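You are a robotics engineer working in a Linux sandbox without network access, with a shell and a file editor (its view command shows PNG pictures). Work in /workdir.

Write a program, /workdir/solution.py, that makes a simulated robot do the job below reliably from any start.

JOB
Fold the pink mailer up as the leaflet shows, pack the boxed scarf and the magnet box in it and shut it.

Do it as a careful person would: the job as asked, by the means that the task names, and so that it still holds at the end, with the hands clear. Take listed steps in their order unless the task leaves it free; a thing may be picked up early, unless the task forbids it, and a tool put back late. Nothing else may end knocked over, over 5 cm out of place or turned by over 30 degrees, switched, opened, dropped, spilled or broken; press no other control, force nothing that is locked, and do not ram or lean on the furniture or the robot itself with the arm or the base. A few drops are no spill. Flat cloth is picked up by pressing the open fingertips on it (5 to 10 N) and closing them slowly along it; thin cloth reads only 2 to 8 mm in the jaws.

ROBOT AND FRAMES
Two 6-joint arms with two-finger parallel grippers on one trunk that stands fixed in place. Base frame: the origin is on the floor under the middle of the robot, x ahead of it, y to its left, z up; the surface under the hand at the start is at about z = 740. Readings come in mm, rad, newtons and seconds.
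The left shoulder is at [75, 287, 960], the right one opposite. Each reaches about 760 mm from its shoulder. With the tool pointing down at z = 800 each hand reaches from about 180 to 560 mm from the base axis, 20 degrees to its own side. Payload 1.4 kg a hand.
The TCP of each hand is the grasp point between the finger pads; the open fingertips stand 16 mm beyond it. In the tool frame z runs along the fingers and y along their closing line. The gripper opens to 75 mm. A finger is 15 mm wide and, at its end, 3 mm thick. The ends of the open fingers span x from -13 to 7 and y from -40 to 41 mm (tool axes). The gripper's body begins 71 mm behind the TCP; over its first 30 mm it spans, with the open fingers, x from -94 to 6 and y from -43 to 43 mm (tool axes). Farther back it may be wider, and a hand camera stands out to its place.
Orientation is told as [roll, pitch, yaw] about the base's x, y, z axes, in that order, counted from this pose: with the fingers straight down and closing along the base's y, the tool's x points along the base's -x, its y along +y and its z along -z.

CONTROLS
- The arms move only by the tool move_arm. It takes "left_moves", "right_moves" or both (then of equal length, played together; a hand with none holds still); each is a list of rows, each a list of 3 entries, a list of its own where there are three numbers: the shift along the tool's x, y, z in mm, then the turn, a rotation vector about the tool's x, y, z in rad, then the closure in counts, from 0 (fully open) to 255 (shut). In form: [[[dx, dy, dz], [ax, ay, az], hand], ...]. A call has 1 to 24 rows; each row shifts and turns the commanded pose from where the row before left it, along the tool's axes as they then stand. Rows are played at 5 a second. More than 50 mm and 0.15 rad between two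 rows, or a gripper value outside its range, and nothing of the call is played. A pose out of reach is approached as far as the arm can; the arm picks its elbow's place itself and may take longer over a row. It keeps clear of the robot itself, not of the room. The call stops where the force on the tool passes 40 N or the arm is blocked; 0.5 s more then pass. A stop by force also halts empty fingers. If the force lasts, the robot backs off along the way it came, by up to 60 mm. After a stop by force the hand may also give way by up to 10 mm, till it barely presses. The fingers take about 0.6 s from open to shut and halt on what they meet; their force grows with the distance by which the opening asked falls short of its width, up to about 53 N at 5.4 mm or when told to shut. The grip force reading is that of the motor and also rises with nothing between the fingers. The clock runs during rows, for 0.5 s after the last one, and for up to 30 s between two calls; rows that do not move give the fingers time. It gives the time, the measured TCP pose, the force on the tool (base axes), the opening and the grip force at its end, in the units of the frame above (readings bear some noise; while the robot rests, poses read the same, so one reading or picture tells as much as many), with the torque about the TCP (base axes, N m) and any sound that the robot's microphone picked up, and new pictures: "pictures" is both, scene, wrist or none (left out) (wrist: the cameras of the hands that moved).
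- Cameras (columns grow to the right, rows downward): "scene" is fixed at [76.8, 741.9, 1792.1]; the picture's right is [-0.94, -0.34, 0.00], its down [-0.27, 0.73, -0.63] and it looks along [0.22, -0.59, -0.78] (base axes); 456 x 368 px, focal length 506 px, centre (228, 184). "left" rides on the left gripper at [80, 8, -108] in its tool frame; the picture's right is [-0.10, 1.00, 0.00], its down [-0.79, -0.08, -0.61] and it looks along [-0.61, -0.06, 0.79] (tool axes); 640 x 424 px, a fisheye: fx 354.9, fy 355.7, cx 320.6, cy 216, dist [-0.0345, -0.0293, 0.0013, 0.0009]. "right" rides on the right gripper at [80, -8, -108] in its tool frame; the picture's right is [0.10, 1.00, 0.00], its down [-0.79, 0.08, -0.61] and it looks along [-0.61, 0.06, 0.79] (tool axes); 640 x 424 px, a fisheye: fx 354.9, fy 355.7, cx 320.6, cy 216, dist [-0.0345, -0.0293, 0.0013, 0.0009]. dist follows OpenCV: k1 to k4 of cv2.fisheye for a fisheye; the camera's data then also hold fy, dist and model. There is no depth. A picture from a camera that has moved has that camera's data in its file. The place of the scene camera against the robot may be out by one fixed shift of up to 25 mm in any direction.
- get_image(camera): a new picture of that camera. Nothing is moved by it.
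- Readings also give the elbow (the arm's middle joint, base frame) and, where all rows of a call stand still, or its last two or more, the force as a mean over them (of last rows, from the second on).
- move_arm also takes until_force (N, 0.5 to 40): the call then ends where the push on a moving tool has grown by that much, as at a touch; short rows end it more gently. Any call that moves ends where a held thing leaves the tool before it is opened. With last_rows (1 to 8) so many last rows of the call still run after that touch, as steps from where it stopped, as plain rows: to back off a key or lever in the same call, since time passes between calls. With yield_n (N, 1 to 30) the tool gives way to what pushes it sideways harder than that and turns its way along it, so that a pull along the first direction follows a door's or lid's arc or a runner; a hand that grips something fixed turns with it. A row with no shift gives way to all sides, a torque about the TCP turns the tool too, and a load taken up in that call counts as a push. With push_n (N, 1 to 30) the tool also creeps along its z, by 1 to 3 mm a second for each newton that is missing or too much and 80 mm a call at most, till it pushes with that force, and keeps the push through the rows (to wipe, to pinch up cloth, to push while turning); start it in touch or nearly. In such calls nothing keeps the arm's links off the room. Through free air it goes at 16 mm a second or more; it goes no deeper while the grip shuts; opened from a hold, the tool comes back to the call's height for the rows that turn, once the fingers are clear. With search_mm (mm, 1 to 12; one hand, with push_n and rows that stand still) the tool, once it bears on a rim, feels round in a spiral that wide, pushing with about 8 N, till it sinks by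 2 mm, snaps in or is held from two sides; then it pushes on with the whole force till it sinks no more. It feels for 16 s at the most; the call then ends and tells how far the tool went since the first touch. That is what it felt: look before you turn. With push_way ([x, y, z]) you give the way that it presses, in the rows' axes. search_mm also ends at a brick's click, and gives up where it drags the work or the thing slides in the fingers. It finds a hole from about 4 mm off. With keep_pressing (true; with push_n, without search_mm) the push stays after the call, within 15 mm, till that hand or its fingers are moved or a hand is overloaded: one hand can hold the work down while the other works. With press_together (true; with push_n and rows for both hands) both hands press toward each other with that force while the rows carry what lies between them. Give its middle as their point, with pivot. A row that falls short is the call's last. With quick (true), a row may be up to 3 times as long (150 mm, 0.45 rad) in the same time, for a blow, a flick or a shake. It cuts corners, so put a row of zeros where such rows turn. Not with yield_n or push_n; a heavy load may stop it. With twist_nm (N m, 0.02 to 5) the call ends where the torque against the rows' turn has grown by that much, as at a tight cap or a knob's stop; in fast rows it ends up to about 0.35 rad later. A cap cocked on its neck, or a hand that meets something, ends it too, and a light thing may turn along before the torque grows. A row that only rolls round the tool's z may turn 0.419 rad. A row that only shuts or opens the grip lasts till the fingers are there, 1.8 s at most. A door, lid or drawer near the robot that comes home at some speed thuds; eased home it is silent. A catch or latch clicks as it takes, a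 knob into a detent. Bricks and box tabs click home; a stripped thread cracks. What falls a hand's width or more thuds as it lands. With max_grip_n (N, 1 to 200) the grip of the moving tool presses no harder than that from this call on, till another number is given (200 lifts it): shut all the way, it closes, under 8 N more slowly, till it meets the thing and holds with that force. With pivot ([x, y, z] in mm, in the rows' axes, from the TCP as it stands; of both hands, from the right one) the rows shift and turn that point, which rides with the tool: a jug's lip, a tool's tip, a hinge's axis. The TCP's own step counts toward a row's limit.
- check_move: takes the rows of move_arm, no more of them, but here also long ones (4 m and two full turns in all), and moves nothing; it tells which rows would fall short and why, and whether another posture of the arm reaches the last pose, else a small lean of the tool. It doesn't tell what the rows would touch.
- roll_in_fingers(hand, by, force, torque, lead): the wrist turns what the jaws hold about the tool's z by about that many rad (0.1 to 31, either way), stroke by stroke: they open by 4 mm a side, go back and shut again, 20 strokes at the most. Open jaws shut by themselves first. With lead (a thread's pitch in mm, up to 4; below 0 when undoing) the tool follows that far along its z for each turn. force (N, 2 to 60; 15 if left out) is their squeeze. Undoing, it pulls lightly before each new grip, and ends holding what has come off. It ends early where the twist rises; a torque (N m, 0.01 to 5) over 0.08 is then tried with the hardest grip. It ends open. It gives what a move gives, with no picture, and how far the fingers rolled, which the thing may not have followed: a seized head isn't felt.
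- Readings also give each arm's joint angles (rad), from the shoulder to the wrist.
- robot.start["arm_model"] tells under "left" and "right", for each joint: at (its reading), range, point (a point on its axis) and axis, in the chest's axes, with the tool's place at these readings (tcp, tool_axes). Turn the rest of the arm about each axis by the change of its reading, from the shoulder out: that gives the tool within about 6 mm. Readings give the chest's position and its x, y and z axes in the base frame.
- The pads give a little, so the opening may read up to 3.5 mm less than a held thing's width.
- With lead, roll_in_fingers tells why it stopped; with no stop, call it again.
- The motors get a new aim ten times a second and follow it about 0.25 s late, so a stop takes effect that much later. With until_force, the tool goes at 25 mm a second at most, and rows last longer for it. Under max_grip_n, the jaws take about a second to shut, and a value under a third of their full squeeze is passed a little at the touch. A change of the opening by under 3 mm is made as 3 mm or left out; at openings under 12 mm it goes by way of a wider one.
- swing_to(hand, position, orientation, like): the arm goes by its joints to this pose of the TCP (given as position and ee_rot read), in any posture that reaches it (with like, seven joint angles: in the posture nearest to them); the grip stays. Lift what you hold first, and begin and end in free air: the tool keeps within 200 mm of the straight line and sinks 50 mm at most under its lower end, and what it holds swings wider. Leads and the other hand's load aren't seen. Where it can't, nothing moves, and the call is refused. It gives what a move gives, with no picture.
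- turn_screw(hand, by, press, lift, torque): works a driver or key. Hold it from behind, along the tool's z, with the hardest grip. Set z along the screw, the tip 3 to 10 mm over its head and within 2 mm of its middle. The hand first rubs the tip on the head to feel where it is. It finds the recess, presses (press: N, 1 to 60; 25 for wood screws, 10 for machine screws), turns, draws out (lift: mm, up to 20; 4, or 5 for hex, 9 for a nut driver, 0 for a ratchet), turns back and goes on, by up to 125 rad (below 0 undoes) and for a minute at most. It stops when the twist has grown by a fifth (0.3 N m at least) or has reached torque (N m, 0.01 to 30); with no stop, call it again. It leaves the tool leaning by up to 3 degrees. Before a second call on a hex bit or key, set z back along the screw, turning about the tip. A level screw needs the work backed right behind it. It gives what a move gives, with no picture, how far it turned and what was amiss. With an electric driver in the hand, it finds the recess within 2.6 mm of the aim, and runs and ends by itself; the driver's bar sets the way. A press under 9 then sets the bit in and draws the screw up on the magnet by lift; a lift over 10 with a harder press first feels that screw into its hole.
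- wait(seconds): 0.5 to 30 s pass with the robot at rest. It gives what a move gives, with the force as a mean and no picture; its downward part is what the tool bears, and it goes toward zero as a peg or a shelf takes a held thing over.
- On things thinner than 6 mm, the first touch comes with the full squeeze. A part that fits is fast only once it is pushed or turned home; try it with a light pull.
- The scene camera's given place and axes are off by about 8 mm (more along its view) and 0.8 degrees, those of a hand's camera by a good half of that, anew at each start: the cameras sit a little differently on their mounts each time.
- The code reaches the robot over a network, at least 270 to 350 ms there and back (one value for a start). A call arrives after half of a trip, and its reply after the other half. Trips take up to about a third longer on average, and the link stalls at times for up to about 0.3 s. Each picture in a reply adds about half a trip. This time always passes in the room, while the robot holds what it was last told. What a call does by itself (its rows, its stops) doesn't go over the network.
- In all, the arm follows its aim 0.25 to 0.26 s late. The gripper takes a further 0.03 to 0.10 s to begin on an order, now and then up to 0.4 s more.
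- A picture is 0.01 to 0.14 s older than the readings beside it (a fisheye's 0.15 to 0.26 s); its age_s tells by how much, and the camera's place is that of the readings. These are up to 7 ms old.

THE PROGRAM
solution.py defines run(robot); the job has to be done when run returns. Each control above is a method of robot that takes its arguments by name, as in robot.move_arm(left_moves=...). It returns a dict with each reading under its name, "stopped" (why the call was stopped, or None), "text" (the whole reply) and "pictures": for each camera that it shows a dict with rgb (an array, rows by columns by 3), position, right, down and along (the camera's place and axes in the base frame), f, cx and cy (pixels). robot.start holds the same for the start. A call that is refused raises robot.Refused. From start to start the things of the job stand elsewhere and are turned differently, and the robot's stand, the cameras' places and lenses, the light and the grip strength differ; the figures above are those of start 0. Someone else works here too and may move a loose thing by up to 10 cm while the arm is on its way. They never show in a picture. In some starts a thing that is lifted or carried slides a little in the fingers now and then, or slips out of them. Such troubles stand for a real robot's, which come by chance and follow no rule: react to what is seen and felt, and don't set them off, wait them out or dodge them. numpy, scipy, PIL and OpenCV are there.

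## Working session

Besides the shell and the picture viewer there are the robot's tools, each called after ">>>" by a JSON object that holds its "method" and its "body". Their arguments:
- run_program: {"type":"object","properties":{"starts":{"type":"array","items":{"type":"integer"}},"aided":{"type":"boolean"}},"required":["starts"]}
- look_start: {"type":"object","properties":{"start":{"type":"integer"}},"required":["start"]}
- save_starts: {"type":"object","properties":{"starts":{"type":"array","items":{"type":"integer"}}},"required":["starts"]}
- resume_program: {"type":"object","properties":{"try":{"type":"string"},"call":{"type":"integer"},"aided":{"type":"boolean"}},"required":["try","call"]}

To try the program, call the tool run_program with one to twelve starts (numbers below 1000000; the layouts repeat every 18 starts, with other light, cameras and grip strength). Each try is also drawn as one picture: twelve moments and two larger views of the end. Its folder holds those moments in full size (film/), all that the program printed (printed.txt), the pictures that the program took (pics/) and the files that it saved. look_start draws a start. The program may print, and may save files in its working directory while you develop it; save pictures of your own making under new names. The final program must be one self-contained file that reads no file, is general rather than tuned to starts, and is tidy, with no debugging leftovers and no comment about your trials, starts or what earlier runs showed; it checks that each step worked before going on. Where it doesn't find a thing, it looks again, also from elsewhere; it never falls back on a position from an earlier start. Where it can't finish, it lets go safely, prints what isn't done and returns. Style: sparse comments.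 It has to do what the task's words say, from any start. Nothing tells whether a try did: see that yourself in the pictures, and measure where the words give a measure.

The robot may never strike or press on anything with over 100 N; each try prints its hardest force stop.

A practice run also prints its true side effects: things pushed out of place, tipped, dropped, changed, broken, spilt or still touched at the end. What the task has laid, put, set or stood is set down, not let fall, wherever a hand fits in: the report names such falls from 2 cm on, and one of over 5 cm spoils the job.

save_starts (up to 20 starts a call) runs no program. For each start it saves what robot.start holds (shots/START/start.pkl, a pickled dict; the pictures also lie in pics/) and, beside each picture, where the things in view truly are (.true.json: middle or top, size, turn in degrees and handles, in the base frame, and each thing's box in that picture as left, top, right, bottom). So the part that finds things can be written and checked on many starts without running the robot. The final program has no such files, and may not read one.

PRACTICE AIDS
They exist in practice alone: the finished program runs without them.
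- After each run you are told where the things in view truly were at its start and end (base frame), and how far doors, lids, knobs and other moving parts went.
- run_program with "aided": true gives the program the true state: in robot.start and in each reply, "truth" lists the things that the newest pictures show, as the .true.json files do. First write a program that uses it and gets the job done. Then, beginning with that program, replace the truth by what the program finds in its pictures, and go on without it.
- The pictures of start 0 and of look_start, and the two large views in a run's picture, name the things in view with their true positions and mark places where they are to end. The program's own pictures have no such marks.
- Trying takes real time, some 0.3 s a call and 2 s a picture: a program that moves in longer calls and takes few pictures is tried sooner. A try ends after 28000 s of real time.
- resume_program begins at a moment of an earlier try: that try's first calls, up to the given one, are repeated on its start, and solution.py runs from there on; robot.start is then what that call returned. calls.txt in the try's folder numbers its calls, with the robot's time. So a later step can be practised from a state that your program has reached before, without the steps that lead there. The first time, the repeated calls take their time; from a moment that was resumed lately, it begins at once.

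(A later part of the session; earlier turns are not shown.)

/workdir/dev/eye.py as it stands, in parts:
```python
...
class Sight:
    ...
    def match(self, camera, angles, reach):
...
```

>>> {"method": "run_program", "body": {"starts": [7,13,0,9], "aided": true}}

```text
start 7: the program ran to its end; ended at 382 s after 219 calls; force stops 2, the hardest at 48 N; side effects: mailer is still touched; mailer front is still touched; picture: runs/018_start7/film.png
truly, at the start (base frame, mm): pink mailer middle [381.0, -130.0, 741.0], turned -90.0 degrees; boxed scarf middle [431.0, 229.0, 749.0], turned -64.0 degrees; pink mailer inside top [385.0, -130.0, 743.0], turned -90.0 degrees; magnet box middle [430.0, -450.0, 748.0], turned -90.0 degrees; pink mailer left front ear middle [298.0, -21.0, 741.0], turned to -0.0 degrees (shut 90.0, open 0.0); pink mailer right inner wall middle [381.0, -316.0, 741.0], turned to 0.0 degrees (shut 90.0, open 0.0); pink mailer right wall top middle [381.0, -283.0, 741.0], turned to 0.0 degrees (shut 90.0, open 0.0); pink mailer right outer wall middle [381.0, -249.0, 741.0], turned to -0.0 degrees (shut 90.0, open 0.0); pink mailer right front ear middle [298.0, -239.0, 741.0], turned to -0.0 degrees (shut 90.0, open 0.0); pink mailer left wall top middle [381.0, 23.0, 741.0], turned to 0.0 degrees (shut 90.0, open 0.0); pink mailer left inner wall middle [381.0, 56.0, 741.0], turned to 0.0 degrees (shut 90.0, open 0.0); pink mailer left outer wall middle [381.0, -11.0, 741.0], turned to -0.0 degrees (shut 90.0, open 0.0); pink mailer right back ear middle [464.0, -239.0, 741.0], turned to 0.0 degrees (shut 90.0, open 0.0); pink mailer front wall middle [297.0, -130.0, 741.0], turned to 0.0 degrees (shut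 90.0, open 0.0); pink mailer left back ear middle [464.0, -21.0, 741.0], turned to 0.0 degrees (shut 90.0, open 0.0); pink mailer back wall middle [466.0, -130.0, 741.0], turned to -0.0 degrees (shut 90.0, open 0.0)
truly, at the end (base frame, mm): pink mailer middle [440.0, -184.0, 741.0], turned -120.0 degrees; boxed scarf middle [431.0, 229.0, 749.0], turned -64.0 degrees; pink mailer inside top [443.0, -186.0, 743.0], turned -120.0 degrees; magnet box middle [430.0, -450.0, 748.0], turned -90.0 degrees; pink mailer front wall middle [382.0, -151.0, 769.0], turned to 66.6 degrees (shut 90.0, open 0.0); pink mailer right lid wing middle [490.0, -327.0, 837.0], turned to -0.9 degrees (shut 90.0, open 0.0); pink mailer right back ear middle [445.0, -312.0, 767.0], turned to -4.4 degrees (shut 90.0, open 0.0); pink mailer left front ear middle [436.0, -56.0, 768.0], turned to -3.2 degrees (shut 90.0, open 0.0); pink mailer left outer wall middle [499.0, -81.0, 742.0], turned to 0.2 degrees (shut 90.0, open 0.0); pink mailer back wall middle [498.0, -218.0, 769.0], turned to 63.3 degrees (shut 90.0, open 0.0); pink mailer right wall top middle [364.0, -316.0, 742.0], turned to 0.9 degrees (shut 90.0, open 0.0); pink mailer right inner wall middle [347.0, -345.0, 742.0], turned to -0.0 degrees (shut 90.0, open 0.0); pink mailer right outer wall middle [380.0, -287.0, 742.0], turned to 0.0 degrees (shut 90.0, open 0.0); pink mailer left back ear middle [553.0, -123.0, 767.0], turned to -2.6 degrees (shut 90.0, open 0.0); pink mailer left wall top middle [516.0, -51.0, 742.0], turned to 0.5 degrees (shut 90.0, open 0.0); pink mailer left inner wall middle [532.0, -22.0, 742.0], turned to 0.3 degrees (shut 90.0, open 0.0)
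truly, parts that move: pink mailer left front ear turns from 90 (shut) to 0 (open) degrees: -0 at the start, -32 to 51.3 on the way, -3.2 at the end; pink mailer right inner wall turns from 90 (shut) to 0 (open) degrees: 0 at the start, -0.1 to 0 on the way, -0 at the end; pink mailer right wall top turns from 90 (shut) to 0 (open) degrees: 0 at the start, 0 to 1.8 on the way, 0.9 at the end; pink mailer right outer wall turns from 90 (shut) to 0 (open) degrees: -0 at the start, -1.5 to 2.9 on the way, 0 at the end; pink mailer right front ear turns from 90 (shut) to 0 (open) degrees: -0 at the start, -36.5 to 2.7 on the way, -13.7 at the end; pink mailer left wall top turns from 90 (shut) to 0 (open) degrees: 0 at the start, -0.2 to 0.5 on the way, 0.5 at the end; pink mailer left inner wall turns from 90 (shut) to 0 (open) degrees: 0 at the start, 0 to 0.3 on the way, 0.3 at the end; pink mailer left outer wall turns from 90 (shut) to 0 (open) degrees: -0 at the start, -0 to 1.3 on the way, 0.2 at the end
 ~^^^
  File "solution.py", line 962, in s_side1
    w = j.worker().other; j.roll_side(w); j.park(w)
                          ~~~~~~~~~~~^^^
  File "solution.py", line 831, in roll_side
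    raise Trouble('a side would not lift off the table')
<run_path>.Trouble: a side would not lift off the table

start 13: the program ran to its end; ended at 499 s after 293 calls; force stops 3, the hardest at 40 N; side effects: none; picture: runs/018_start13/film.png
truly, at the start (base frame, mm): pink mailer middle [481.0, 20.0, 741.0], turned -90.0 degrees; boxed scarf middle [505.0, 341.0, 749.0], turned -107.0 degrees; pink mailer inside top [485.0, 20.0, 743.0], turned -90.0 degrees; magnet box middle [543.0, -303.0, 748.0], turned -86.0 degrees; pink mailer left inner wall middle [481.0, 206.0, 741.0], turned to 0.0 degrees (shut 90.0, open 0.0); pink mailer left front ear middle [398.0, 129.0, 741.0], turned to -0.0 degrees (shut 90.0, open 0.0); pink mailer right inner wall middle [481.0, -166.0, 741.0], turned to 0.0 degrees (shut 90.0, open 0.0)
truly, at the end (base frame, mm): pink mailer middle [447.0, 36.0, 741.0], turned -88.0 degrees; boxed scarf middle [505.0, 341.0, 749.0], turned -107.0 degrees; pink mailer inside top [451.0, 36.0, 743.0], turned -88.0 degrees; magnet box middle [543.0, -303.0, 748.0], turned -86.0 degrees; pink mailer right inner wall middle [451.0, -93.0, 813.0], turned to 51.7 degrees (shut 90.0, open 0.0); pink mailer left inner wall middle [442.0, 166.0, 779.0], turned to 31.9 degrees (shut 90.0, open 0.0); pink mailer right wall top middle [452.0, -103.0, 782.0], turned to 21.7 degrees (shut 90.0, open 0.0); pink mailer left wall top middle [441.0, 184.0, 752.0], turned to 88.3 degrees (shut 90.0, open 0.0); pink mailer left front ear middle [404.0, 126.0, 775.0], turned to 72.1 degrees (shut 90.0, open 0.0); pink mailer left outer wall middle [442.0, 154.0, 745.0], turned to 6.3 degrees (shut 90.0, open 0.0); pink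 mailer right outer wall middle [451.0, -77.0, 760.0], turned to 37.8 degrees (shut 90.0, open 0.0); pink mailer right front ear middle [412.0, -54.0, 775.0], turned to 82.7 degrees (shut 90.0, open 0.0); pink mailer left back ear middle [504.0, 145.0, 771.0], turned to 17.7 degrees (shut 90.0, open 0.0); pink mailer left lid wing middle [552.0, 139.0, 841.0], turned to 0.0 degrees (shut 90.0, open 0.0); pink mailer right back ear middle [499.0, -57.0, 778.0], turned to 66.7 degrees (shut 90.0, open 0.0); pink mailer right lid wing middle [563.0, -59.0, 839.0], turned to -10.8 degrees (shut 90.0, open 0.0)
truly, parts that move: pink mailer left inner wall turns from 90 (shut) to 0 (open) degrees: 0 at the start, 0 to 54.3 on the way, 31.9 at the end; pink mailer left front ear turns from 90 (shut) to 0 (open) degrees: -0 at the start, -37.4 to 135.2 on the way, 72.1 at the end; pink mailer right inner wall turns from 90 (shut) to 0 (open) degrees: 0 at the start, 0 to 115.3 on the way, 51.7 at the end; pink mailer left outer wall turns from 90 (shut) to 0 (open) degrees: -0 at the start, -0 to 16.2 on the way, 6.3 at the end; pink mailer left wall top turns from 90 (shut) to 0 (open) degrees: 0 at the start, -0.2 to 155.1 on the way, 88.3 at the end; pink mailer right outer wall turns from 90 (shut) to 0 (open) degrees: -0 at the start, -0.1 to 93 on the way, 37.8 at the end; pink mailer right wall top turns from 90 (shut) to 0 (open) degrees: 0 at the start, -0.1 to 56.7 on the way, 21.7 at the end; pink mailer right front ear turns from 90 (shut) to 0 (open) degrees: -0 at the start, -33.7 to 151.8 on the way, 82.7 at the end

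start 0: the program ran to its end; ended at 390 s after 218 calls; force stops 4, the hardest at 47 N; side effects: mailer is still touched; picture: runs/018_start0/film.png
truly, at the start (base frame, mm): pink mailer middle [331.0, -80.0, 741.0], turned -90.0 degrees; boxed scarf middle [385.0, 270.0, 749.0], turned -118.0 degrees; pink mailer inside top [335.0, -80.0, 743.0], turned -90.0 degrees; magnet box middle [381.0, -399.0, 748.0], turned -89.0 degrees; pink mailer right front ear middle [248.0, -189.0, 741.0], turned to -0.0 degrees (shut 90.0, open 0.0); pink mailer left front ear middle [248.0, 29.0, 741.0], turned to -0.0 degrees (shut 90.0, open 0.0); pink mailer right outer wall middle [331.0, -199.0, 741.0], turned to -0.0 degrees (shut 90.0, open 0.0); pink mailer right wall top middle [331.0, -233.0, 741.0], turned to 0.0 degrees (shut 90.0, open 0.0); pink mailer left wall top middle [331.0, 73.0, 741.0], turned to 0.0 degrees (shut 90.0, open 0.0); pink mailer left outer wall middle [331.0, 39.0, 741.0], turned to -0.0 degrees (shut 90.0, open 0.0); pink mailer left inner wall middle [331.0, 106.0, 741.0], turned to 0.0 degrees (shut 90.0, open 0.0); pink mailer front wall middle [247.0, -80.0, 741.0], turned to 0.0 degrees (shut 90.0, open 0.0); pink mailer right inner wall middle [331.0, -266.0, 741.0], turned to 0.0 degrees (shut 90.0, open 0.0); pink mailer right back ear middle [414.0, -189.0, 741.0], turned to 0.0 degrees (shut 90.0, open 0.0); pink mailer back wall middle [416.0, -80.0, 741.0], turned to -0.0 degrees (shut 90.0, open 0.0); pink mailer left back ear middle [414.0, 29.0, 741.0], turned to 0.0 degrees (shut 90.0, open 0.0)
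truly, at the end (base frame, mm): pink mailer middle [442.0, -132.0, 741.0], turned -102.0 degrees; boxed scarf middle [385.0, 270.0, 749.0], turned -118.0 degrees; pink mailer inside top [446.0, -133.0, 743.0], turned -102.0 degrees; magnet box middle [381.0, -399.0, 748.0], turned -89.0 degrees; pink mailer front wall middle [378.0, -118.0, 769.0], turned to 67.0 degrees (shut 90.0, open 0.0); pink mailer right inner wall middle [404.0, -314.0, 742.0], turned to 0.2 degrees (shut 90.0, open 0.0); pink mailer left front ear middle [399.0, -12.0, 768.0], turned to -2.9 degrees (shut 90.0, open 0.0); pink mailer right wall top middle [411.0, -281.0, 742.0], turned to -0.2 degrees (shut 90.0, open 0.0); pink mailer left outer wall middle [466.0, -15.0, 741.0], turned to 0.0 degrees (shut 90.0, open 0.0); pink mailer right outer wall middle [418.0, -248.0, 742.0], turned to 0.0 degrees (shut 90.0, open 0.0); pink mailer back wall middle [522.0, -148.0, 755.0], turned to 26.3 degrees (shut 90.0, open 0.0); pink mailer right front ear middle [381.0, -211.0, 777.0], turned to 76.9 degrees (shut 90.0, open 0.0); pink mailer right back ear middle [499.0, -255.0, 754.0], turned to -2.4 degrees (shut 90.0, open 0.0); pink mailer left wall top middle [473.0, 18.0, 742.0], turned to 0.4 degrees (shut 90.0, open 0.0); pink mailer left back ear middle [543.0, -42.0, 754.0], turned to -0.6 degrees (shut 90.0, open 0.0); pink mailer left inner wall middle [480.0, 50.0, 742.0], turned to 0.2 degrees (shut 90.0, open 0.0)
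truly, parts that move: pink mailer right front ear turns from 90 (shut) to 0 (open) degrees: -0 at the start, -36.2 to 138.8 on the way, 76.9 at the end; pink mailer left front ear turns from 90 (shut) to 0 (open) degrees: -0 at the start, -30.8 to 48.5 on the way, -2.9 at the end; pink mailer right outer wall turns from 90 (shut) to 0 (open) degrees: -0 at the start, -0 to 3.2 on the way, 0 at the end; pink mailer right wall top turns from 90 (shut) to 0 (open) degrees: 0 at the start, -0.2 to 2.5 on the way, -0.2 at the end; pink mailer left wall top turns from 90 (shut) to 0 (open) degrees: 0 at the start, -0.1 to 0.5 on the way, 0.4 at the end; pink mailer left outer wall turns from 90 (shut) to 0 (open) degrees: -0 at the start, -0.1 to 1.6 on the way, 0 at the end; pink mailer left inner wall turns from 90 (shut) to 0 (open) degrees: 0 at the start, 0 to 0.2 on the way, 0.2 at the end; pink mailer front wall turns from 90 (shut) to 0 (open) degrees: 0 at the start, 0 to 149.2 on the way, 67 at the end
 ~^^^
  File "solution.py", line 962, in s_side1
    w = j.worker().other; j.roll_side(w); j.park(w)
                          ~~~~~~~~~~~^^^
  File "solution.py", line 831, in roll_side
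    raise Trouble('a side would not lift off the table')
<run_path>.Trouble: a side would not lift off the table

start 9: the program ran to its end; ended at 365 s after 210 calls; force stops 3, the hardest at 43 N; side effects: mailer is still touched; picture: runs/018_start9/film.png
truly, at the start (base frame, mm): pink mailer middle [381.0, 70.0, 741.0], turned -90.0 degrees; boxed scarf middle [460.0, 415.0, 749.0], turned -60.0 degrees; pink mailer inside top [385.0, 70.0, 743.0], turned -90.0 degrees; magnet box middle [408.0, -241.0, 748.0], turned -82.0 degrees; pink mailer left front ear middle [298.0, 179.0, 741.0], turned to -0.0 degrees (shut 90.0, open 0.0); pink mailer right front ear middle [298.0, -39.0, 741.0], turned to -0.0 degrees (shut 90.0, open 0.0); pink mailer left outer wall middle [381.0, 189.0, 741.0], turned to -0.0 degrees (shut 90.0, open 0.0); pink mailer left wall top middle [381.0, 223.0, 741.0], turned to 0.0 degrees (shut 90.0, open 0.0); pink mailer front wall middle [297.0, 70.0, 741.0], turned to 0.0 degrees (shut 90.0, open 0.0); pink mailer right outer wall middle [381.0, -49.0, 741.0], turned to -0.0 degrees (shut 90.0, open 0.0); pink mailer right wall top middle [381.0, -83.0, 741.0], turned to 0.0 degrees (shut 90.0, open 0.0); pink mailer left inner wall middle [381.0, 256.0, 741.0], turned to 0.0 degrees (shut 90.0, open 0.0); pink mailer right inner wall middle [381.0, -116.0, 741.0], turned to 0.0 degrees (shut 90.0, open 0.0); pink mailer left back ear middle [464.0, 179.0, 741.0], turned to 0.0 degrees (shut 90.0, open 0.0); pink mailer right back ear middle [464.0, -39.0, 741.0], turned to 0.0 degrees (shut 90.0, open 0.0); pink mailer back wall middle [466.0, 70.0, 741.0], turned to -0.0 degrees (shut 90.0,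 open 0.0)
truly, at the end (base frame, mm): pink mailer middle [463.0, 116.0, 741.0], turned -84.0 degrees; boxed scarf middle [460.0, 415.0, 749.0], turned -60.0 degrees; pink mailer front wall middle [395.0, 109.0, 768.0], turned to 62.5 degrees (shut 90.0, open 0.0); pink mailer right front ear middle [406.0, 1.0, 767.0], turned to -3.4 degrees (shut 90.0, open 0.0); pink mailer left inner wall middle [443.0, 301.0, 742.0], turned to 0.2 degrees (shut 90.0, open 0.0); pink mailer left wall top middle [447.0, 268.0, 742.0], turned to -0.1 degrees (shut 90.0, open 0.0); pink mailer right outer wall middle [476.0, -2.0, 742.0], turned to 0.4 degrees (shut 90.0, open 0.0); pink mailer left outer wall middle [450.0, 234.0, 742.0], turned to 0.0 degrees (shut 90.0, open 0.0); pink mailer left front ear middle [408.0, 194.0, 778.0], turned to 93.6 degrees (shut 90.0, open 0.0); pink mailer back wall middle [539.0, 124.0, 763.0], turned to 44.4 degrees (shut 90.0, open 0.0); pink mailer left back ear middle [527.0, 232.0, 760.0], turned to -5.1 degrees (shut 90.0, open 0.0); pink mailer right wall top middle [479.0, -36.0, 742.0], turned to 0.4 degrees (shut 90.0, open 0.0); pink mailer right back ear middle [550.0, 16.0, 761.0], turned to -2.3 degrees (shut 90.0, open 0.0); pink mailer right inner wall middle [483.0, -69.0, 743.0], turned to 0.3 degrees (shut 90.0, open 0.0); pink mailer left lid wing middle [587.0, 229.0, 821.0], turned to -0.6 degrees (shut 90.0, open 0.0); pink mailer lid middle [597.0, 131.0, 821.0], turned to 0.1 degrees (shut 90.0, open 0.0)
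truly, parts that move: pink mailer left front ear turns from 90 (shut) to 0 (open) degrees: -0 at the start, -30.4 to 172 on the way, 93.6 at the end; pink mailer right front ear turns from 90 (shut) to 0 (open) degrees: -0 at the start, -30.2 to 56.5 on the way, -3.4 at the end; pink mailer left outer wall turns from 90 (shut) to 0 (open) degrees: -0 at the start, -0 to 3.6 on the way, 0 at the end; pink mailer left wall top turns from 90 (shut) to 0 (open) degrees: 0 at the start, -0.1 to 2.3 on the way, -0.1 at the end; pink mailer front wall turns from 90 (shut) to 0 (open) degrees: 0 at the start, 0 to 147.9 on the way, 62.5 at the end; pink mailer right outer wall turns from 90 (shut) to 0 (open) degrees: -0 at the start, -0.1 to 1.5 on the way, 0.4 at the end; pink mailer right wall top turns from 90 (shut) to 0 (open) degrees: 0 at the start, -0.2 to 0.5 on the way, 0.4 at the end; pink mailer left inner wall turns from 90 (shut) to 0 (open) degrees: 0 at the start, -0.1 to 0.2 on the way, 0.2 at the end
 ~^^^
  File "solution.py", line 962, in s_side1
    w = j.worker().other; j.roll_side(w); j.park(w)
                          ~~~~~~~~~~~^^^
  File "solution.py", line 831, in roll_side
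    raise Trouble('a side would not lift off the table')
<run_path>.Trouble: a side would not lift off the table
```

```bash
cd /workdir; cut -c1-190 runs/018_start7/out.txt | sed 's/ tilt 0//' | head -75
```

```text
 7 l look 350/368 tip [-28.7 114.2 105.7] moved [ 2.5  3.  -4.9]  M [381.0, -130.0] 0
 8 r look 280/372 tip [-27.2 111.5 110.8] moved [ 2.1 -0.   0.6]  M [381.0, -130.0] 0
=== s_survey call 9 t 10 
 12 r look 252/277 tip [-14.2  41.4  18.5] moved [-3.  -0.5 -1.4]  M [381.0, -130.0] 0
   ! 15 stopped in row 4 (right hand): the force on the tool passed its limit at 48 N (the readings are from after the stop); the commanded pose is now the measured one
 17 l look 201/204 tip [ 86.7 112.6  21.6] moved [0.9 2.  1.6]  M [384.0, -130.0] 0
 23 l pried tip [93.2 63.5 47.4] o 75.0 F [-8.8, 7.9, 0.6] bearL5 M [385.0, -134.0] -3
 25 l look 213/215 tip [ 76.2 128.1  44.6] moved [-8.6  8.3 -1.7] bearL5 M [385.0, -134.0] -3
 27 l look 202/205 tip [ 87.5 111.6  27.6] moved [0.7 0.7 1.8] bearL5 M [385.0, -134.0] -3
 33 l pried tip [95.1 63.4 47.7] o 75.0 F [-8.5, 10.7, 1.2] bearL61 M [387.0, -139.0] -6
 35 l look 206/206 tip [ 75.6 127.8  45. ] moved [-8.8  7.5 -1.6] bearL29 M [387.0, -138.0] -6
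 39 l look 192/208 tip [ 92.7 138.2  27.6] moved [0.5 0.3 2.4] bearL29 M [387.0, -138.0] -6
 44 l grip tip [ 93.4 101.1  16.7] o 2.3 F [-10.5, 3.7, 2.3] bearL43 M [387.0, -138.0] -6
 46 l turn 40 tip [ 83.4 100.4  37.3] o 3.6 F [11.2, -3.8, -3.1] outerR2 bearL43 back25 M [387.0, -135.0] -8 tilt 2
 48 l turn 65 tip [ 68.2 102.7  44.6] o 3.2 F [7.8, -2.4, -2.1] outerR2 fearR2 bearL36 back57 M [389.0, -136.0] -9 tilt 2
 51 l turn 92 tip [ 63.7 107.4  47.7] o 2.1 F [1.6, -0.1, -0.3] topR2 outerR3 fearR3 bearR-2 bearL4 back92 M [390.0, -137.0] -10 tilt 4
 56 l turn 125 tip [ 25.2 103.7  38.8] o 2.1 F [5.9, -1.6, -3.8] fearR2 front2 bearL-21 back121 M [369.0, -147.0] -3 tilt 2
 58 l turn 158 tip [-1.4 83.8 44.4] o 2.3 F [-1.4, 2.1, 10.6] fearR2 front8 bearL-29 back147 M [367.0, -167.0] 2 tilt 8
 60 l turn 88 tip [ 51.8 105.5  45.3] o 2.1 F [1.6, -0.2, -2.2] front8 bearL-3 back86 M [388.0, -150.0] -1 tilt 3
 63 l look 102/242 tip [ 66.9 164.1  70.8] moved [ 8.   5.  -1.6] front8 bearL-3 back77 M [388.0, -150.0] -1
=== s_back call 64 t 101 front8 bearL-3 back77
 67 l look 242/290 tip [-54.7 188.7  21.4] moved [5.3 7.  1.6] bearR-9 bearL-3 back77 M [388.0, -150.0] -1
 70 r look 215/258 tip [-91.1 182.   19.2] moved [-13.2  -0.3   1. ] bearR-9 bearL-3 back77 M [388.0, -150.0] -1
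 80 l look 336/384 tip [-66.8 211.1  67.9] moved [-0.3 -2.6 -1.5] bearR-9 bearL-3 back77 M [415.0, -147.0] 1
 81 r look 320/379 tip [-81.4 207.4  66.7] moved [-10.3  -4.3  -2.1] bearR-9 bearL-3 back77 M [415.0, -147.0] 1
=== s_square call 82 t 129 bearR-9 bearL-3 back77
 85 r look 148/152 tip [ 2.3 40.3 20.8] moved [-4.1 -1.6  0.9] bearR-9 bearL-3 back74 M [415.0, -147.0] 1
 90 l look 168/198 tip [-71.4 106.   20.1] moved [ 4.  -1.8 -0.4] bearR-9 bearL-3 back74 M [416.0, -147.0] 1
 96 l pried tip [-72.9  79.   41.5] o 74.9 F [-4.9, 8.5, 2.2] fearL51 bearR-9 bearL-3 back74 M [416.0, -147.0] 1
 98 l look 216/246 tip [-75.8 116.3  44. ] moved [-1.1 -0.6 -0.8] fearL23 bearR-9 bearL-3 back74 M [416.0, -147.0] 1
 102 l look 170/223 tip [-92.  130.5  23.7] moved [ 0.3 -0.6  2.2] fearL23 bearR-9 bearL-3 back74 M [416.0, -147.0] 1
 107 l grip tip [-88.8  96.4  12.8] o 2.5 F [-2.6, 1.5, 3.0] fearL42 bearR-9 bearL-3 back74 M [416.0, -147.0] 1
 109 l turn 60 tip [-65.2  98.4  37.1] o 3.0 F [0.0, -1.4, -7.3] fearL32 outerR2 bearR-9 front50 bearL-3 back74 M [416.0, -147.0] 2 tilt 1
 111 l turn 96 tip [-43.3 103.1  37.6] o 2.7 F [-7.2, 2.5, -0.4] fearL14 outerR3 bearR-9 front91 bearL-3 back74 M [418.0, -146.0] 1 tilt 2
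 113 l turn 65 tip [-54.  101.4  33.1] o 2.5 F [8.0, -4.0, -8.7] fearL27 bearR-9 front66 bearL-3 back74 M [418.0, -145.0] 1
 116 l look 126/155 tip [-57.3 142.   74.2] moved [-5.5 -0.7 -0.3] fearL24 bearR-9 front47 bearL-3 back74 M [418.0, -145.0] 1
=== s_front call 117 t 186 fearL24 bearR-9 front47 bearL-3 back74
 122 l look 195/235 tip [-81.9 130.6  61.2] moved [-1.8 -3.2  0.2] fearL24 bearR-9 front47 bearL-3 back74 M [418.0, -145.0] 1
 126 l turn 120 tip [-40.5  99.4  33.3] o 2.1 F [-7.7, 6.6, 5.2] fearL-18 bearR-9 front120 bearL-3 back74 M [419.0, -145.0] 1
 128 l turn 152 tip [-25.5  98.1  25. ] o 2.3 F [-9.3, 7.3, 8.2] fearL-32 fearR-36 bearR-9 front149 bearL-3 back73 M [421.0, -145.0] 0
 130 l turn 90 tip [-53.3  99.2  36.9] o 2.1 F [3.2, 1.5, -1.1] fearL-6 fearR-16 bearR-9 front91 bearL-3 back73 M [421.0, -145.0] 1
 133 l look 251/320 tip [-54.5 151.2  67.1] moved [-2.3  0.3  2.5] fearR-16 bearR-9 front80 bearL-3 back73 M [421.0, -145.0] 1
=== s_fover call 134 t 219 fearR-16 bearR-9 front80 bearL-3 back73
 139 r look 186/258 tip [-12.8  14.   24.1] moved [-3.8 -0.9  0.7] fearR-16 bearR-9 front80 bearL-3 back73 M [421.0, -145.0] 1
   ! 142 stopped in row 5 (right hand): the force on the tool passed its limit at 40 N (the readings are from after the stop); the commanded pose is now the measured one
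 145 l look 85/120 tip [-83.8 155.9  23.4] moved [-0.9  0.8  1.7] fearR-16 bearR-9 front80 bearL-3 back72 M [423.0, -144.0] 1
 148 l swept tip [-23.4  57.6  13.5] o 0.0 F [-0.4, 1.7, 2.4] fearL3 fearR-16 bearR-9 front93 bearL-3 back70 M [443.0, -161.0] -23
 151 l look 9/163 tip [ -4.7 165.   92.5] moved [0. 0. 0.] fearL3 fearR-16 bearR-9 front80 bearL-3 back70 M [443.0, -161.0] -23
 153 l look 1/97 tip [ 85.9 161.6  14.9] moved [0. 0. 0.] fearL3 fearR-16 bearR-9 front80 bearL-3 back70 M [443.0, -161.0] -23
 157 l swept tip [35.8 58.6 16.7] o 0.0 F [1.3, 0.0, 3.3] fearL-8 fearR-14 bearR-9 front67 bearL-3 back69 M [436.0, -171.0] -21
 160 l look 3/156 tip [ 22.9 167.2  85.6] moved [0. 0. 0.] fearL-3 fearR-13 bearR-9 front67 bearL-3 back69 M [436.0, -170.0] -21
=== s_ears1 call 162 t 276 fearL-3 fearR-13 bearR-9 front67 bearL-3 back69
 167 l look 4/158 tip [ 3.4 15.9 14.4] moved [0. 0. 0.] fearL-3 fearR-13 bearR-9 front67 bearL-3 back69 M [436.0, -170.0] -21
 172 r look 20/146 tip [-94.3 153.   26.2] moved [0. 0. 0.] fearL-3 fearR-13 bearR-9 front67 bearL-3 back69 M [442.0, -177.0] -21
   ! 174 the right forearm leant on something, up to 16 N
 175 r swept tip [-11.1  64.9  22.8] o 0.0 F [0.0, -7.5, 6.5] fearL-3 fearR-14 bearR-9 front68 bearL-3 back62 M [442.0, -178.0] -20
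   ! 176 the right forearm leant on something, up to 16 N
 178 r look 10/198 tip [-15.2 168.3  95. ] moved [0. 0. 0.] fearL-3 fearR-14 bearR-9 front68 bearL-3 back68 M [443.0, -178.0] -20
 180 r look 3/130 tip [ 83.  153.2  27.1] moved [0. 0. 0.] fearL-3 fearR-14 bearR-9 front68 bearL-3 back68 M [443.0, -179.0] -20
 184 r swept tip [44.1 76.4 20.3] o 0.0 F [-1.9, -20.5, 5.8] fearL-3 fearR-14 bearR4 front68 bearL-3 back122 lid-31 wingR9 M [438.0, -175.0] -28
 187 r look 3/176 tip [ 14.3 165.8  93.2] moved [0. 0. 0.] fearL-3 fearR-14 front68 bearL-3 back90 lid-12 wingR4 M [438.0, -180.0] -30
=== s_ears2 call 189 t 330 fearL-3 fearR-14 front68 bearL-3 back76 lid-12
 191 r look 0/162 tip [ -3.2 196.6  24.1] moved [0. 0. 0.] fearL-3 fearR-14 front67 bearL-3 back68 lid-12 M [438.0, -181.0] -30
 197 r pried tip [  4.  132.3  65. ] o 55.5 F [1.6, -2.1, -2.2] fearL-3 fearR-14 bearR-4 front67 bearL-3 back63 lid-12 M [438.0, -182.0] -30
 199 r look 14/218 tip [  0.  205.6  72.9] moved [0. 0. 0.] fearL-3 fearR-14 bearR-4 front67 bearL-3 back63 lid-12 M [438.0, -182.0] -30
 201 r look 3/178 tip [ -3.3 197.6  19.5] moved [0. 0. 0.] fearL-3 fearR-14 bearR-4 front67 bearL-3 back63 lid-12 M [439.0, -182.0] -30
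 207 r pried tip [  3.5 125.4  63.2] o 55.5 F [-0.3, -1.8, -3.8] fearL-3 fearR-14 bearR-4 front67 bearL-3 back63 lid-12 M [439.0, -183.0] -30
 209 r look 13/216 tip [  0.1 205.   72. ] moved [0. 0. 0.] fearL-3 fearR-14 bearR-4 front67 bearL-3 back63 lid-12 M [439.0, -183.0] -30
 211 r look 14/208 tip [ -3.7 198.   19.6] moved [0. 0. 0.] fearL-3 fearR-14 bearR-4 front67 bearL-3 back63 lid-12 M [439.0, -183.0] -30
 217 r pried tip [  3.6 119.6  63.1] o 55.5 F [-0.1, -0.3, -2.8] fearL-3 fearR-14 bearR-4 front67 bearL-3 back63 lid-12 M [440.0, -184.0] -30
 219 r look 11/192 tip [  0.  204.8  71.9] moved [0. 0. 0.] fearL-3 fearR-14 bearR-4 front67 bearL-3 back63 lid-12 M [440.0, -184.0] -30
Traceback (most recent call last):
  File "solution.py", line 944, in harness
    try: job = cls(robot); body(job)
                           ~~~~^^^^^
```

```bash
cd /workdir && cut -c1-215 runs/018_start13/out.txt | sed 's/ tilt 0//' | sed -n '20,200p' | grep -v 'look.*moved \[ *-\?[0-3]\.[0-9]* *-\?[0-3]\.[0-9]* *-\?[0-3]\.[0-9]* *\]'
```

```text
 66 r turn 88 tip [ 51.2 104.   44.8] o 1.9 F [7.4, -0.4, -3.8] fearL2 outerL2 bearL-19 bearR-6 back87 wingR-11 M [412.0, 32.0] -3 tilt 3
 69 r look 86/226 tip [ 54.4 159.   59.5] moved [-1.  -1.5 -7.7] bearL-19 bearR-6 back77 wingR-10 M [412.0, 31.0] -3
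=== s_back call 70 t 113 bearL-19 bearR-6 back77 wingR-10
 73 l look 59/180 tip [ 58.  191.8  26. ] moved [-1.5  4.9  7.6] bearL-8 bearR-6 back77 wingR-10 M [412.0, 31.0] -3
 76 r look 56/166 tip [ 70.9 186.7  13.9] moved [ 6.4  2.7 -0.5] bearL-8 bearR-6 back77 wingR-10 M [412.0, 31.0] -3
 86 l look 68/233 tip [ 47.2 206.5  76.8] moved [-13.6  -2.7   5.1] bearL-8 bearR-6 back77 wingR-10 M [413.0, 31.0] -3
 87 r look 130/212 tip [ 50.  218.   76.5] moved [-2.1  4.6  8.8] bearL-8 bearR-6 back77 wingR-10 M [413.0, 31.0] -3
=== s_square call 88 t 141 bearL-8 bearR-6 back77 wingR-10
 91 l look 75/80 tip [ 4.4 37.5 15.2] moved [ -1.9  -5.3 -10.1] bearL-8 bearR-6 back76 wingR-10 M [413.0, 31.0] -3
 96 r look 114/144 tip [-65.  110.2  20.4] moved [5.3 3.7 0. ] bearL-8 bearR-6 back76 wingR-10 M [413.0, 31.0] -3
 102 r pried tip [-71.6  74.1  42.1] o 74.9 F [1.6, -2.2, -2.6] fearR56 bearL-8 bearR-6 back76 wingR-10 M [414.0, 31.0] -3
 114 r grip tip [-92.3  97.3  12.8] o 2.4 F [1.2, 0.7, 2.9] fearR42 bearL-8 bearR-6 back76 wingR-10 M [414.0, 31.0] -3
 116 r turn 60 tip [-63.7 100.1  38. ] o 2.9 F [-1.5, 0.3, -3.2] outerL2 fearR32 bearL-8 bearR-6 front52 back76 wingR-10 M [415.0, 30.0] -3 tilt 1
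 118 r turn 96 tip [-44.1 103.7  35.7] o 2.4 F [-5.2, -0.4, -0.1] fearR12 bearL-8 bearR-6 front92 back76 wingR-10 M [415.0, 30.0] -2 tilt 1
 120 r turn 65 tip [-54.8 101.8  35.2] o 2.4 F [4.9, 2.0, -2.5] fearR28 bearL-8 bearR-6 front66 back76 wingR-10 M [416.0, 29.0] -2
 123 r look 118/150 tip [-63.2 146.4  69.4] moved [-5.9 -0.3 -0.9] fearR27 bearL-8 bearR-6 front47 back76 wingR-10 M [416.0, 29.0] -2
=== s_front call 124 t 199 fearR27 bearL-8 bearR-6 front47 back76 wingR-10
 133 r turn 120 tip [-39.   97.6  37.2] o 1.9 F [-4.9, -9.1, 11.5] fearR-20 bearL-8 bearR-6 front120 back76 wingR-10 M [416.0, 29.0] -2
 135 r turn 152 tip [-25.3  95.8  28.8] o 2.2 F [-7.4, -10.1, 12.2] fearL-37 fearR-34 bearL-8 bearR-6 front149 back72 wingR-11 M [416.0, 29.0] -2
 137 r turn 90 tip [-54.9  97.5  40.4] o 1.9 F [1.5, -3.5, 2.7] fearL-16 fearR-6 bearL-8 bearR-6 front91 back72 wingR-11 M [416.0, 29.0] -3
=== s_fover call 141 t 233 fearL-16 bearL-8 bearR-6 front80 back72 wingR-11
 146 l look 160/208 tip [-8.3 20.8 23.2] moved [-0.7  5.9 -1.3] fearL-16 bearL-8 bearR-6 front80 back72 wingR-11 M [417.0, 29.0] -3
   ! 149 stopped in row 4 (left hand): the force on the tool passed its limit at 40 N (the readings are from after the stop); the commanded pose is now the measured one
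 155 r swept tip [-19.9  54.4  11.4] o 0.0 F [-3.4, -2.0, 3.5] fearL-16 fearR152 bearL-8 bearR-6 front70 back71 wingR-11 M [429.0, 31.0] 4
 158 r look 125/150 tip [-24.6 168.5  87.3] moved [-20.3   3.7  -2.3] fearL-16 fearR83 bearL-8 bearR-6 front70 back71 wingR-11 M [427.0, 30.0] 2
 160 r look 76/86 tip [ 86.3 152.5   9.1] moved [-2.9 -1.2 -5.7] fearL-16 fearR83 bearL-8 bearR-6 front70 back71 wingR-11 M [427.0, 30.0] 2
 164 r swept tip [30.6 55.  14.3] o 0.0 F [0.6, -2.4, 2.1] fearL-16 fearR83 bearL-6 bearR122 front70 back49 wingR-11 M [426.0, 31.0] 2
=== s_ears1 call 169 t 289 fearL-16 fearR82 bearL-6 bearR63 front70 back55 wingR-11
 174 r look 122/166 tip [-4.3 16.6 22. ] moved [-2.2  6.3  2. ] fearL-16 fearR82 bearL-6 bearR63 front70 back55 wingR-11 M [433.0, 32.0] 9
   ! 177 stopped in row 6 (right hand): the force on the tool passed its limit at 40 N (the readings are from after the stop); the commanded pose is now the measured one
 179 l look 94/144 tip [-97.1 144.5  28.3] moved [-2.1 -6.1  1.2] fearL-15 fearR82 bearL-6 bearR63 front70 back57 wingR-11 M [438.0, 38.0] 9
 182 l swept tip [-28.   62.2  19.8] o 0.0 F [-4.6, 1.1, 2.7] fearL135 fearR82 bearL-6 bearR63 front66 back59 wingR-11 M [447.0, 32.0] 2
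 185 l look 87/158 tip [-34.5 176.3  93.4] moved [-20.8   7.4  -5.6] fearL72 fearR82 bearL-6 bearR63 front64 back59 wingR-11 M [447.0, 32.0] 2
 187 l look 76/98 tip [ 82.9 164.7  31.3] moved [0.7 4.9 4.2] fearL72 fearR82 bearL-6 bearR63 front64 back59 wingR-11 M [447.0, 32.0] 2
 191 l swept tip [29.6 60.3 22.6] o 0.0 F [-0.7, 1.2, 4.0] fearL72 fearR82 bearL24 bearR63 front64 back72 wingR-11 M [446.0, 33.0] 4
=== s_ears2 call 196 t 342 fearL72 fearR82 bearL20 bearR63 front64 back67 wingR-11
 198 l look 118/170 tip [ -2.6 203.6  27.7] moved [-1.8  4.5 -1. ] fearL72 fearR82 bearL20 bearR63 front64 back67 wingR-11 M [446.0, 33.0] 4
 204 l pried tip [  5.1 132.3  65.2] o 55.9 F [0.6, 0.5, -2.7] innerL2 fearL72 topL6 fearR82 bearL20 bearR63 front64 back67 wingR-11 M [446.0, 32.0] 4
 214 l pried tip [  3.8 130.5  66.3] o 56.2 F [-0.4, 3.7, -1.7] innerL16 fearL72 outerL7 topL56 fearR82 bearL20 bearR63 front64 back67 wingR-11 M [447.0, 30.0] 3
 218 l look 162/215 tip [-14.7 230.2  21.4] moved [ 3.  -6.1  4.2] innerL5 fearL72 topL26 fearR82 bearL20 bearR63 front64 back67 wingR-11 M [447.0, 30.0] 3
 222 l roll tip [-11.7  82.9  68.3] o 64.6 F [-3.7, 4.2, 4.5] innerL14 fearL72 outerL16 topL107 fearR82 bearL24 bearR63 front64 back55 wingR-11 M [447.0, 30.0] 3
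 224 l roll tip [-12.1  71.5  44.2] o 61.7 F [-3.8, 2.6, 3.9] innerL14 fearL94 outerL8 topL137 fearR82 bearL12 bearR63 front70 back52 wingR-11 M [447.0, 29.0] 3
 226 l roll tip [-11.2  69.8  27.5] o 42.2 F [-4.6, 2.6, 3.5] innerL14 fearL101 outerL6 topL149 fearR82 bearL8 bearR63 front70 back53 wingR-11 M [447.0, 29.0] 3
 228 l roll tip [-8.8 71.3 20.3] o 20.9 F [-5.2, 2.8, 8.0] innerL12 fearL101 topL155 fearR82 bearL7 bearR63 front73 back54 wingR-11 M [447.0, 30.0] 3
 230 l pinch  tip [-7.4 73.3 20.1] o 2.2 F [-2.4, -1.4, 6.6] innerL54 fearL90 topL112 fearR82 bearL8 bearR63 front73 back54 wingR-11 M [447.0, 31.0] 3
 232 l press  tip [-2.6 69.4  6.4] o 2.4 F [-1.7, 0.8, 10.8] innerL54 fearL94 topL116 fearR82 bearL7 bearR63 front90 back54 wingR-11 M [447.0, 31.0] 3
 235 l open tip [-1.6 64.2  8.2] o 30.0 F [2.9, -2.6, -0.5] innerL54 fearL95 topL116 fearR82 bearL7 bearR63 front84 back56 wingR-11 M [446.0, 40.0] 2
 237 l look 154/188 tip [-11.3 106.4  95.7] moved [ 0.8  0.4 -5.5] innerL32 fearL72 outerL6 topL88 fearR82 bearL18 bearR63 front75 back56 wingR-11 M [445.0, 42.0] 3
=== s_side1 call 239 t 412 innerL32 fearL72 outerL6 topL88 fearR82 bearL18 bearR63 front75 back56 wingR-11
 244 l look 146/170 tip [-19.9  22.4  17.5] moved [5.4 0.2 3.8] innerL32 fearL72 outerL6 topL88 fearR82 bearL18 bearR63 front75 back56 wingR-11 M [445.0, 42.0] 3
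 249 r look 114/128 tip [ -0.2 191.1  27.5] moved [ 4.7 -6.9  1.3] innerL32 fearL72 outerL6 topL88 fearR82 bearL18 bearR63 front75 back57 wingR-11 M [446.0, 41.0] 3
 255 r pried tip [  5.4 133.5  64.7] o 55.9 F [-0.1, -1.1, -2.9] innerL32 fearL72 outerL6 topL88 topR6 fearR82 bearL18 bearR63 front75 back57 wingR-11 M [446.0, 40.0] 3
 265 r pried tip [  3.6 132.   65.6] o 56.2 F [-5.3, -4.4, 0.4] innerL32 fearL72 innerR16 outerL6 topL88 outerR8 topR57 fearR82 bearL18 bearR63 front75 back57 wingR-11 M [446.0, 40.0] 3
 273 r roll tip [-12.8  80.7  73. ] o 64.6 F [-4.0, -3.4, 3.3] innerL32 fearL72 innerR13 outerL6 topL88 outerR85 topR53 fearR88 bearL18 bearR88 front75 back57 wingR-11 M [447.0, 39.0] 3
 275 r roll tip [-11.   63.4  52.4] o 61.7 F [-5.7, -3.5, 4.1] innerL32 fearL72 innerR37 outerL6 topL88 outerR93 topR56 fearR102 bearL18 bearR100 front76 back58 wingR-11 M [447.0, 39.0] 3
   ! 276 stopped in row 5 (right hand): the held thing left the tool; the commanded pose is now the measured one
 277 r roll tip [-6.  67.2 33.3] o 40.8 F [-1.5, -2.9, 2.8] innerL32 fearL72 innerR105 outerL6 topL88 outerR88 topR32 fearR89 bearL18 bearR88 front76 back58 wingR-11 M [447.0, 39.0] 3
   ! 278 right hand out of reach, approached as far as the arm can: row 3 (row 3: the arm would meet the other arm; short by 4.0 mm and 0.035 rad)
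 279 r roll tip [-6.4 71.7 29.7] o 30.0 F [-7.5, -6.0, 15.1] innerL32 fearL72 innerR115 outerL6 topL88 outerR89 topR34 fearR89 bearL18 bearR89 front76 back59 wingR-11 M [447.0, 39.0] 3
 281 r pinch  tip [-6.3 71.9 29.6] o 29.5 F [-7.8, -4.8, 15.7] innerL32 fearL72 innerR112 outerL6 topL88 outerR90 topR37 fearR90 bearL18 bearR90 front76 back60 wingR-11 M [447.0, 39.0] 3
   ! 282 right hand out of reach, approached as far as the arm can: row 1 (row 1: the arm would meet the robot's body; short by 0.0 mm and 0.0 rad)
 283 r press  tip [-6.2 72.3 29.5] o 29.0 F [-8.1, -4.5, 15.6] innerL32 fearL72 innerR112 outerL6 topL88 outerR90 topR38 fearR90 bearL18 bearR90 front76 back60 wingR-11 M [447.0, 39.0] 3
 286 r open tip [-4.6 70.7 27.2] o 31.7 F [3.9, 1.6, -4.1] innerL32 fearL72 innerR112 outerL6 topL88 outerR90 topR38 fearR90 bearL18 bearR90 front76 back61 wingR-11 M [447.0, 39.0] 3
   ! 287 stopped in row 3 (right hand): the held thing left the tool; the commanded pose is now the measured one
=== s_side2 call 293 t 499 innerL32 fearL72 innerR52 outerL6 topL88 outerR38 topR22 fearR83 bearL18 bearR67 front76 back61 wingR-11
```

```bash
cd /workdir && cat > tmp/seq.py <<'E'
import sys,re
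for run in sys.argv[2:]:
    for name in sys.argv[1].split(','):
        out=[];last=None
        for l in open(f'/workdir/runs/{run}/out.txt'):
            if l.startswith('   !') or not re.match(r' \d',l): continue
            m=re.search(r' '+name+r'(-?\d+)',l); v=int(m.group(1)) if m else 0
            if v!=last: out.append(f"{v}{'' if 'look' in l else '*'}@{l.split()[0]}")
            last=v
        print(run,name,' '.join(out))
E
python tmp/seq.py front,back 018_start0 018_start9 017_start2 017_start5 017_start8 | grep -v ' 0@[0-9]*$'; grep -h '!' runs/018_start0/out.txt runs/018_start9/out.txt | cut -c1-130; grep -h 'on the way' -r runs/017_start2/*.txt | head -3; ls runs/018_start9; tail -5 runs/018_start9/calls.txt | cut -c1-250
```

```text
018_start0 front 0@7 48*@108 92*@110 68*@112 47@115 119*@125 149*@127 90*@129 80@132 90*@147 80@150 67*@156 66@171 63@177 67*@183
018_start0 back 0@7 24*@46 54*@48 93*@51 122*@56 147*@58 88*@60 78@63 72@84 71*@125 72*@129 71@132 70*@147 69*@156 64*@174 67@177 26@179
018_start9 front 0@7 49*@100 92*@102 66*@104 47@107 118*@117 148*@119 91*@121 79@124 90*@139 79@142 69*@148 68@163 67*@166 62@169
018_start9 back 0@7 31*@36 60*@38 93*@41 123*@46 147*@48 88*@50 77@53 75@75 74*@86 73*@100 72*@117 71*@119 72*@121 71@136 69*@139 67*@166 35@171 44*@175
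017_start2 front 0@7 19*@38 52*@40 75*@42 98*@44 66*@46 50@49 80*@61 100*@63 120*@65 135*@67 144*@69 151*@71 153*@73 129*@75 95*@77 88@80
017_start2 back 0@7 2*@73 0*@75
017_start5 front 0@7 20*@39 52*@41 75*@43 96*@45 66*@47 49@50 50*@60 80*@62 100*@64 120*@66 135*@68 145*@70 151*@72 154*@74 131*@76 96*@78 89@81
017_start8 back 0@7 20*@39 52*@41 82*@43 89*@46 90*@47 91*@54 76*@56 47@59
   ! 14 stopped in row 4 (right hand): the force on the tool passed its limit at 47 N (the readings are from after the stop); the 
   ! 103 stopped in row 4 (left hand): the force on the tool passed its limit at 40 N (the readings are from after the stop); the 
   ! 141 stopped in row 5 (right hand): the force on the tool passed its limit at 40 N (the readings are from after the stop); the
   ! 173 the right forearm leant on something, up to 12 N
   ! 175 the right forearm leant on something, up to 12 N
   ! 180 stopped in row 3 (left hand): the force on the tool passed its limit at 40 N (the readings are from after the stop); the 
   ! 14 stopped in row 4 (left hand): the force on the tool passed its limit at 43 N (the readings are from after the stop); the c
   ! 95 stopped in row 4 (right hand): the force on the tool passed its limit at 40 N (the readings are from after the stop); the 
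   ! 133 stopped in row 6 (left hand): the force on the tool passed its limit at 40 N (the readings are from after the stop); the 
calls.txt
film
film.png
out.txt
pics
printed.txt
shots.pkl
solution.py
states.pkl
206 357.4 s move_arm
207 362.6 s move_arm
208 362.9 s get_image
209 364.7 s move_arm
210 365.0 s get_image
```

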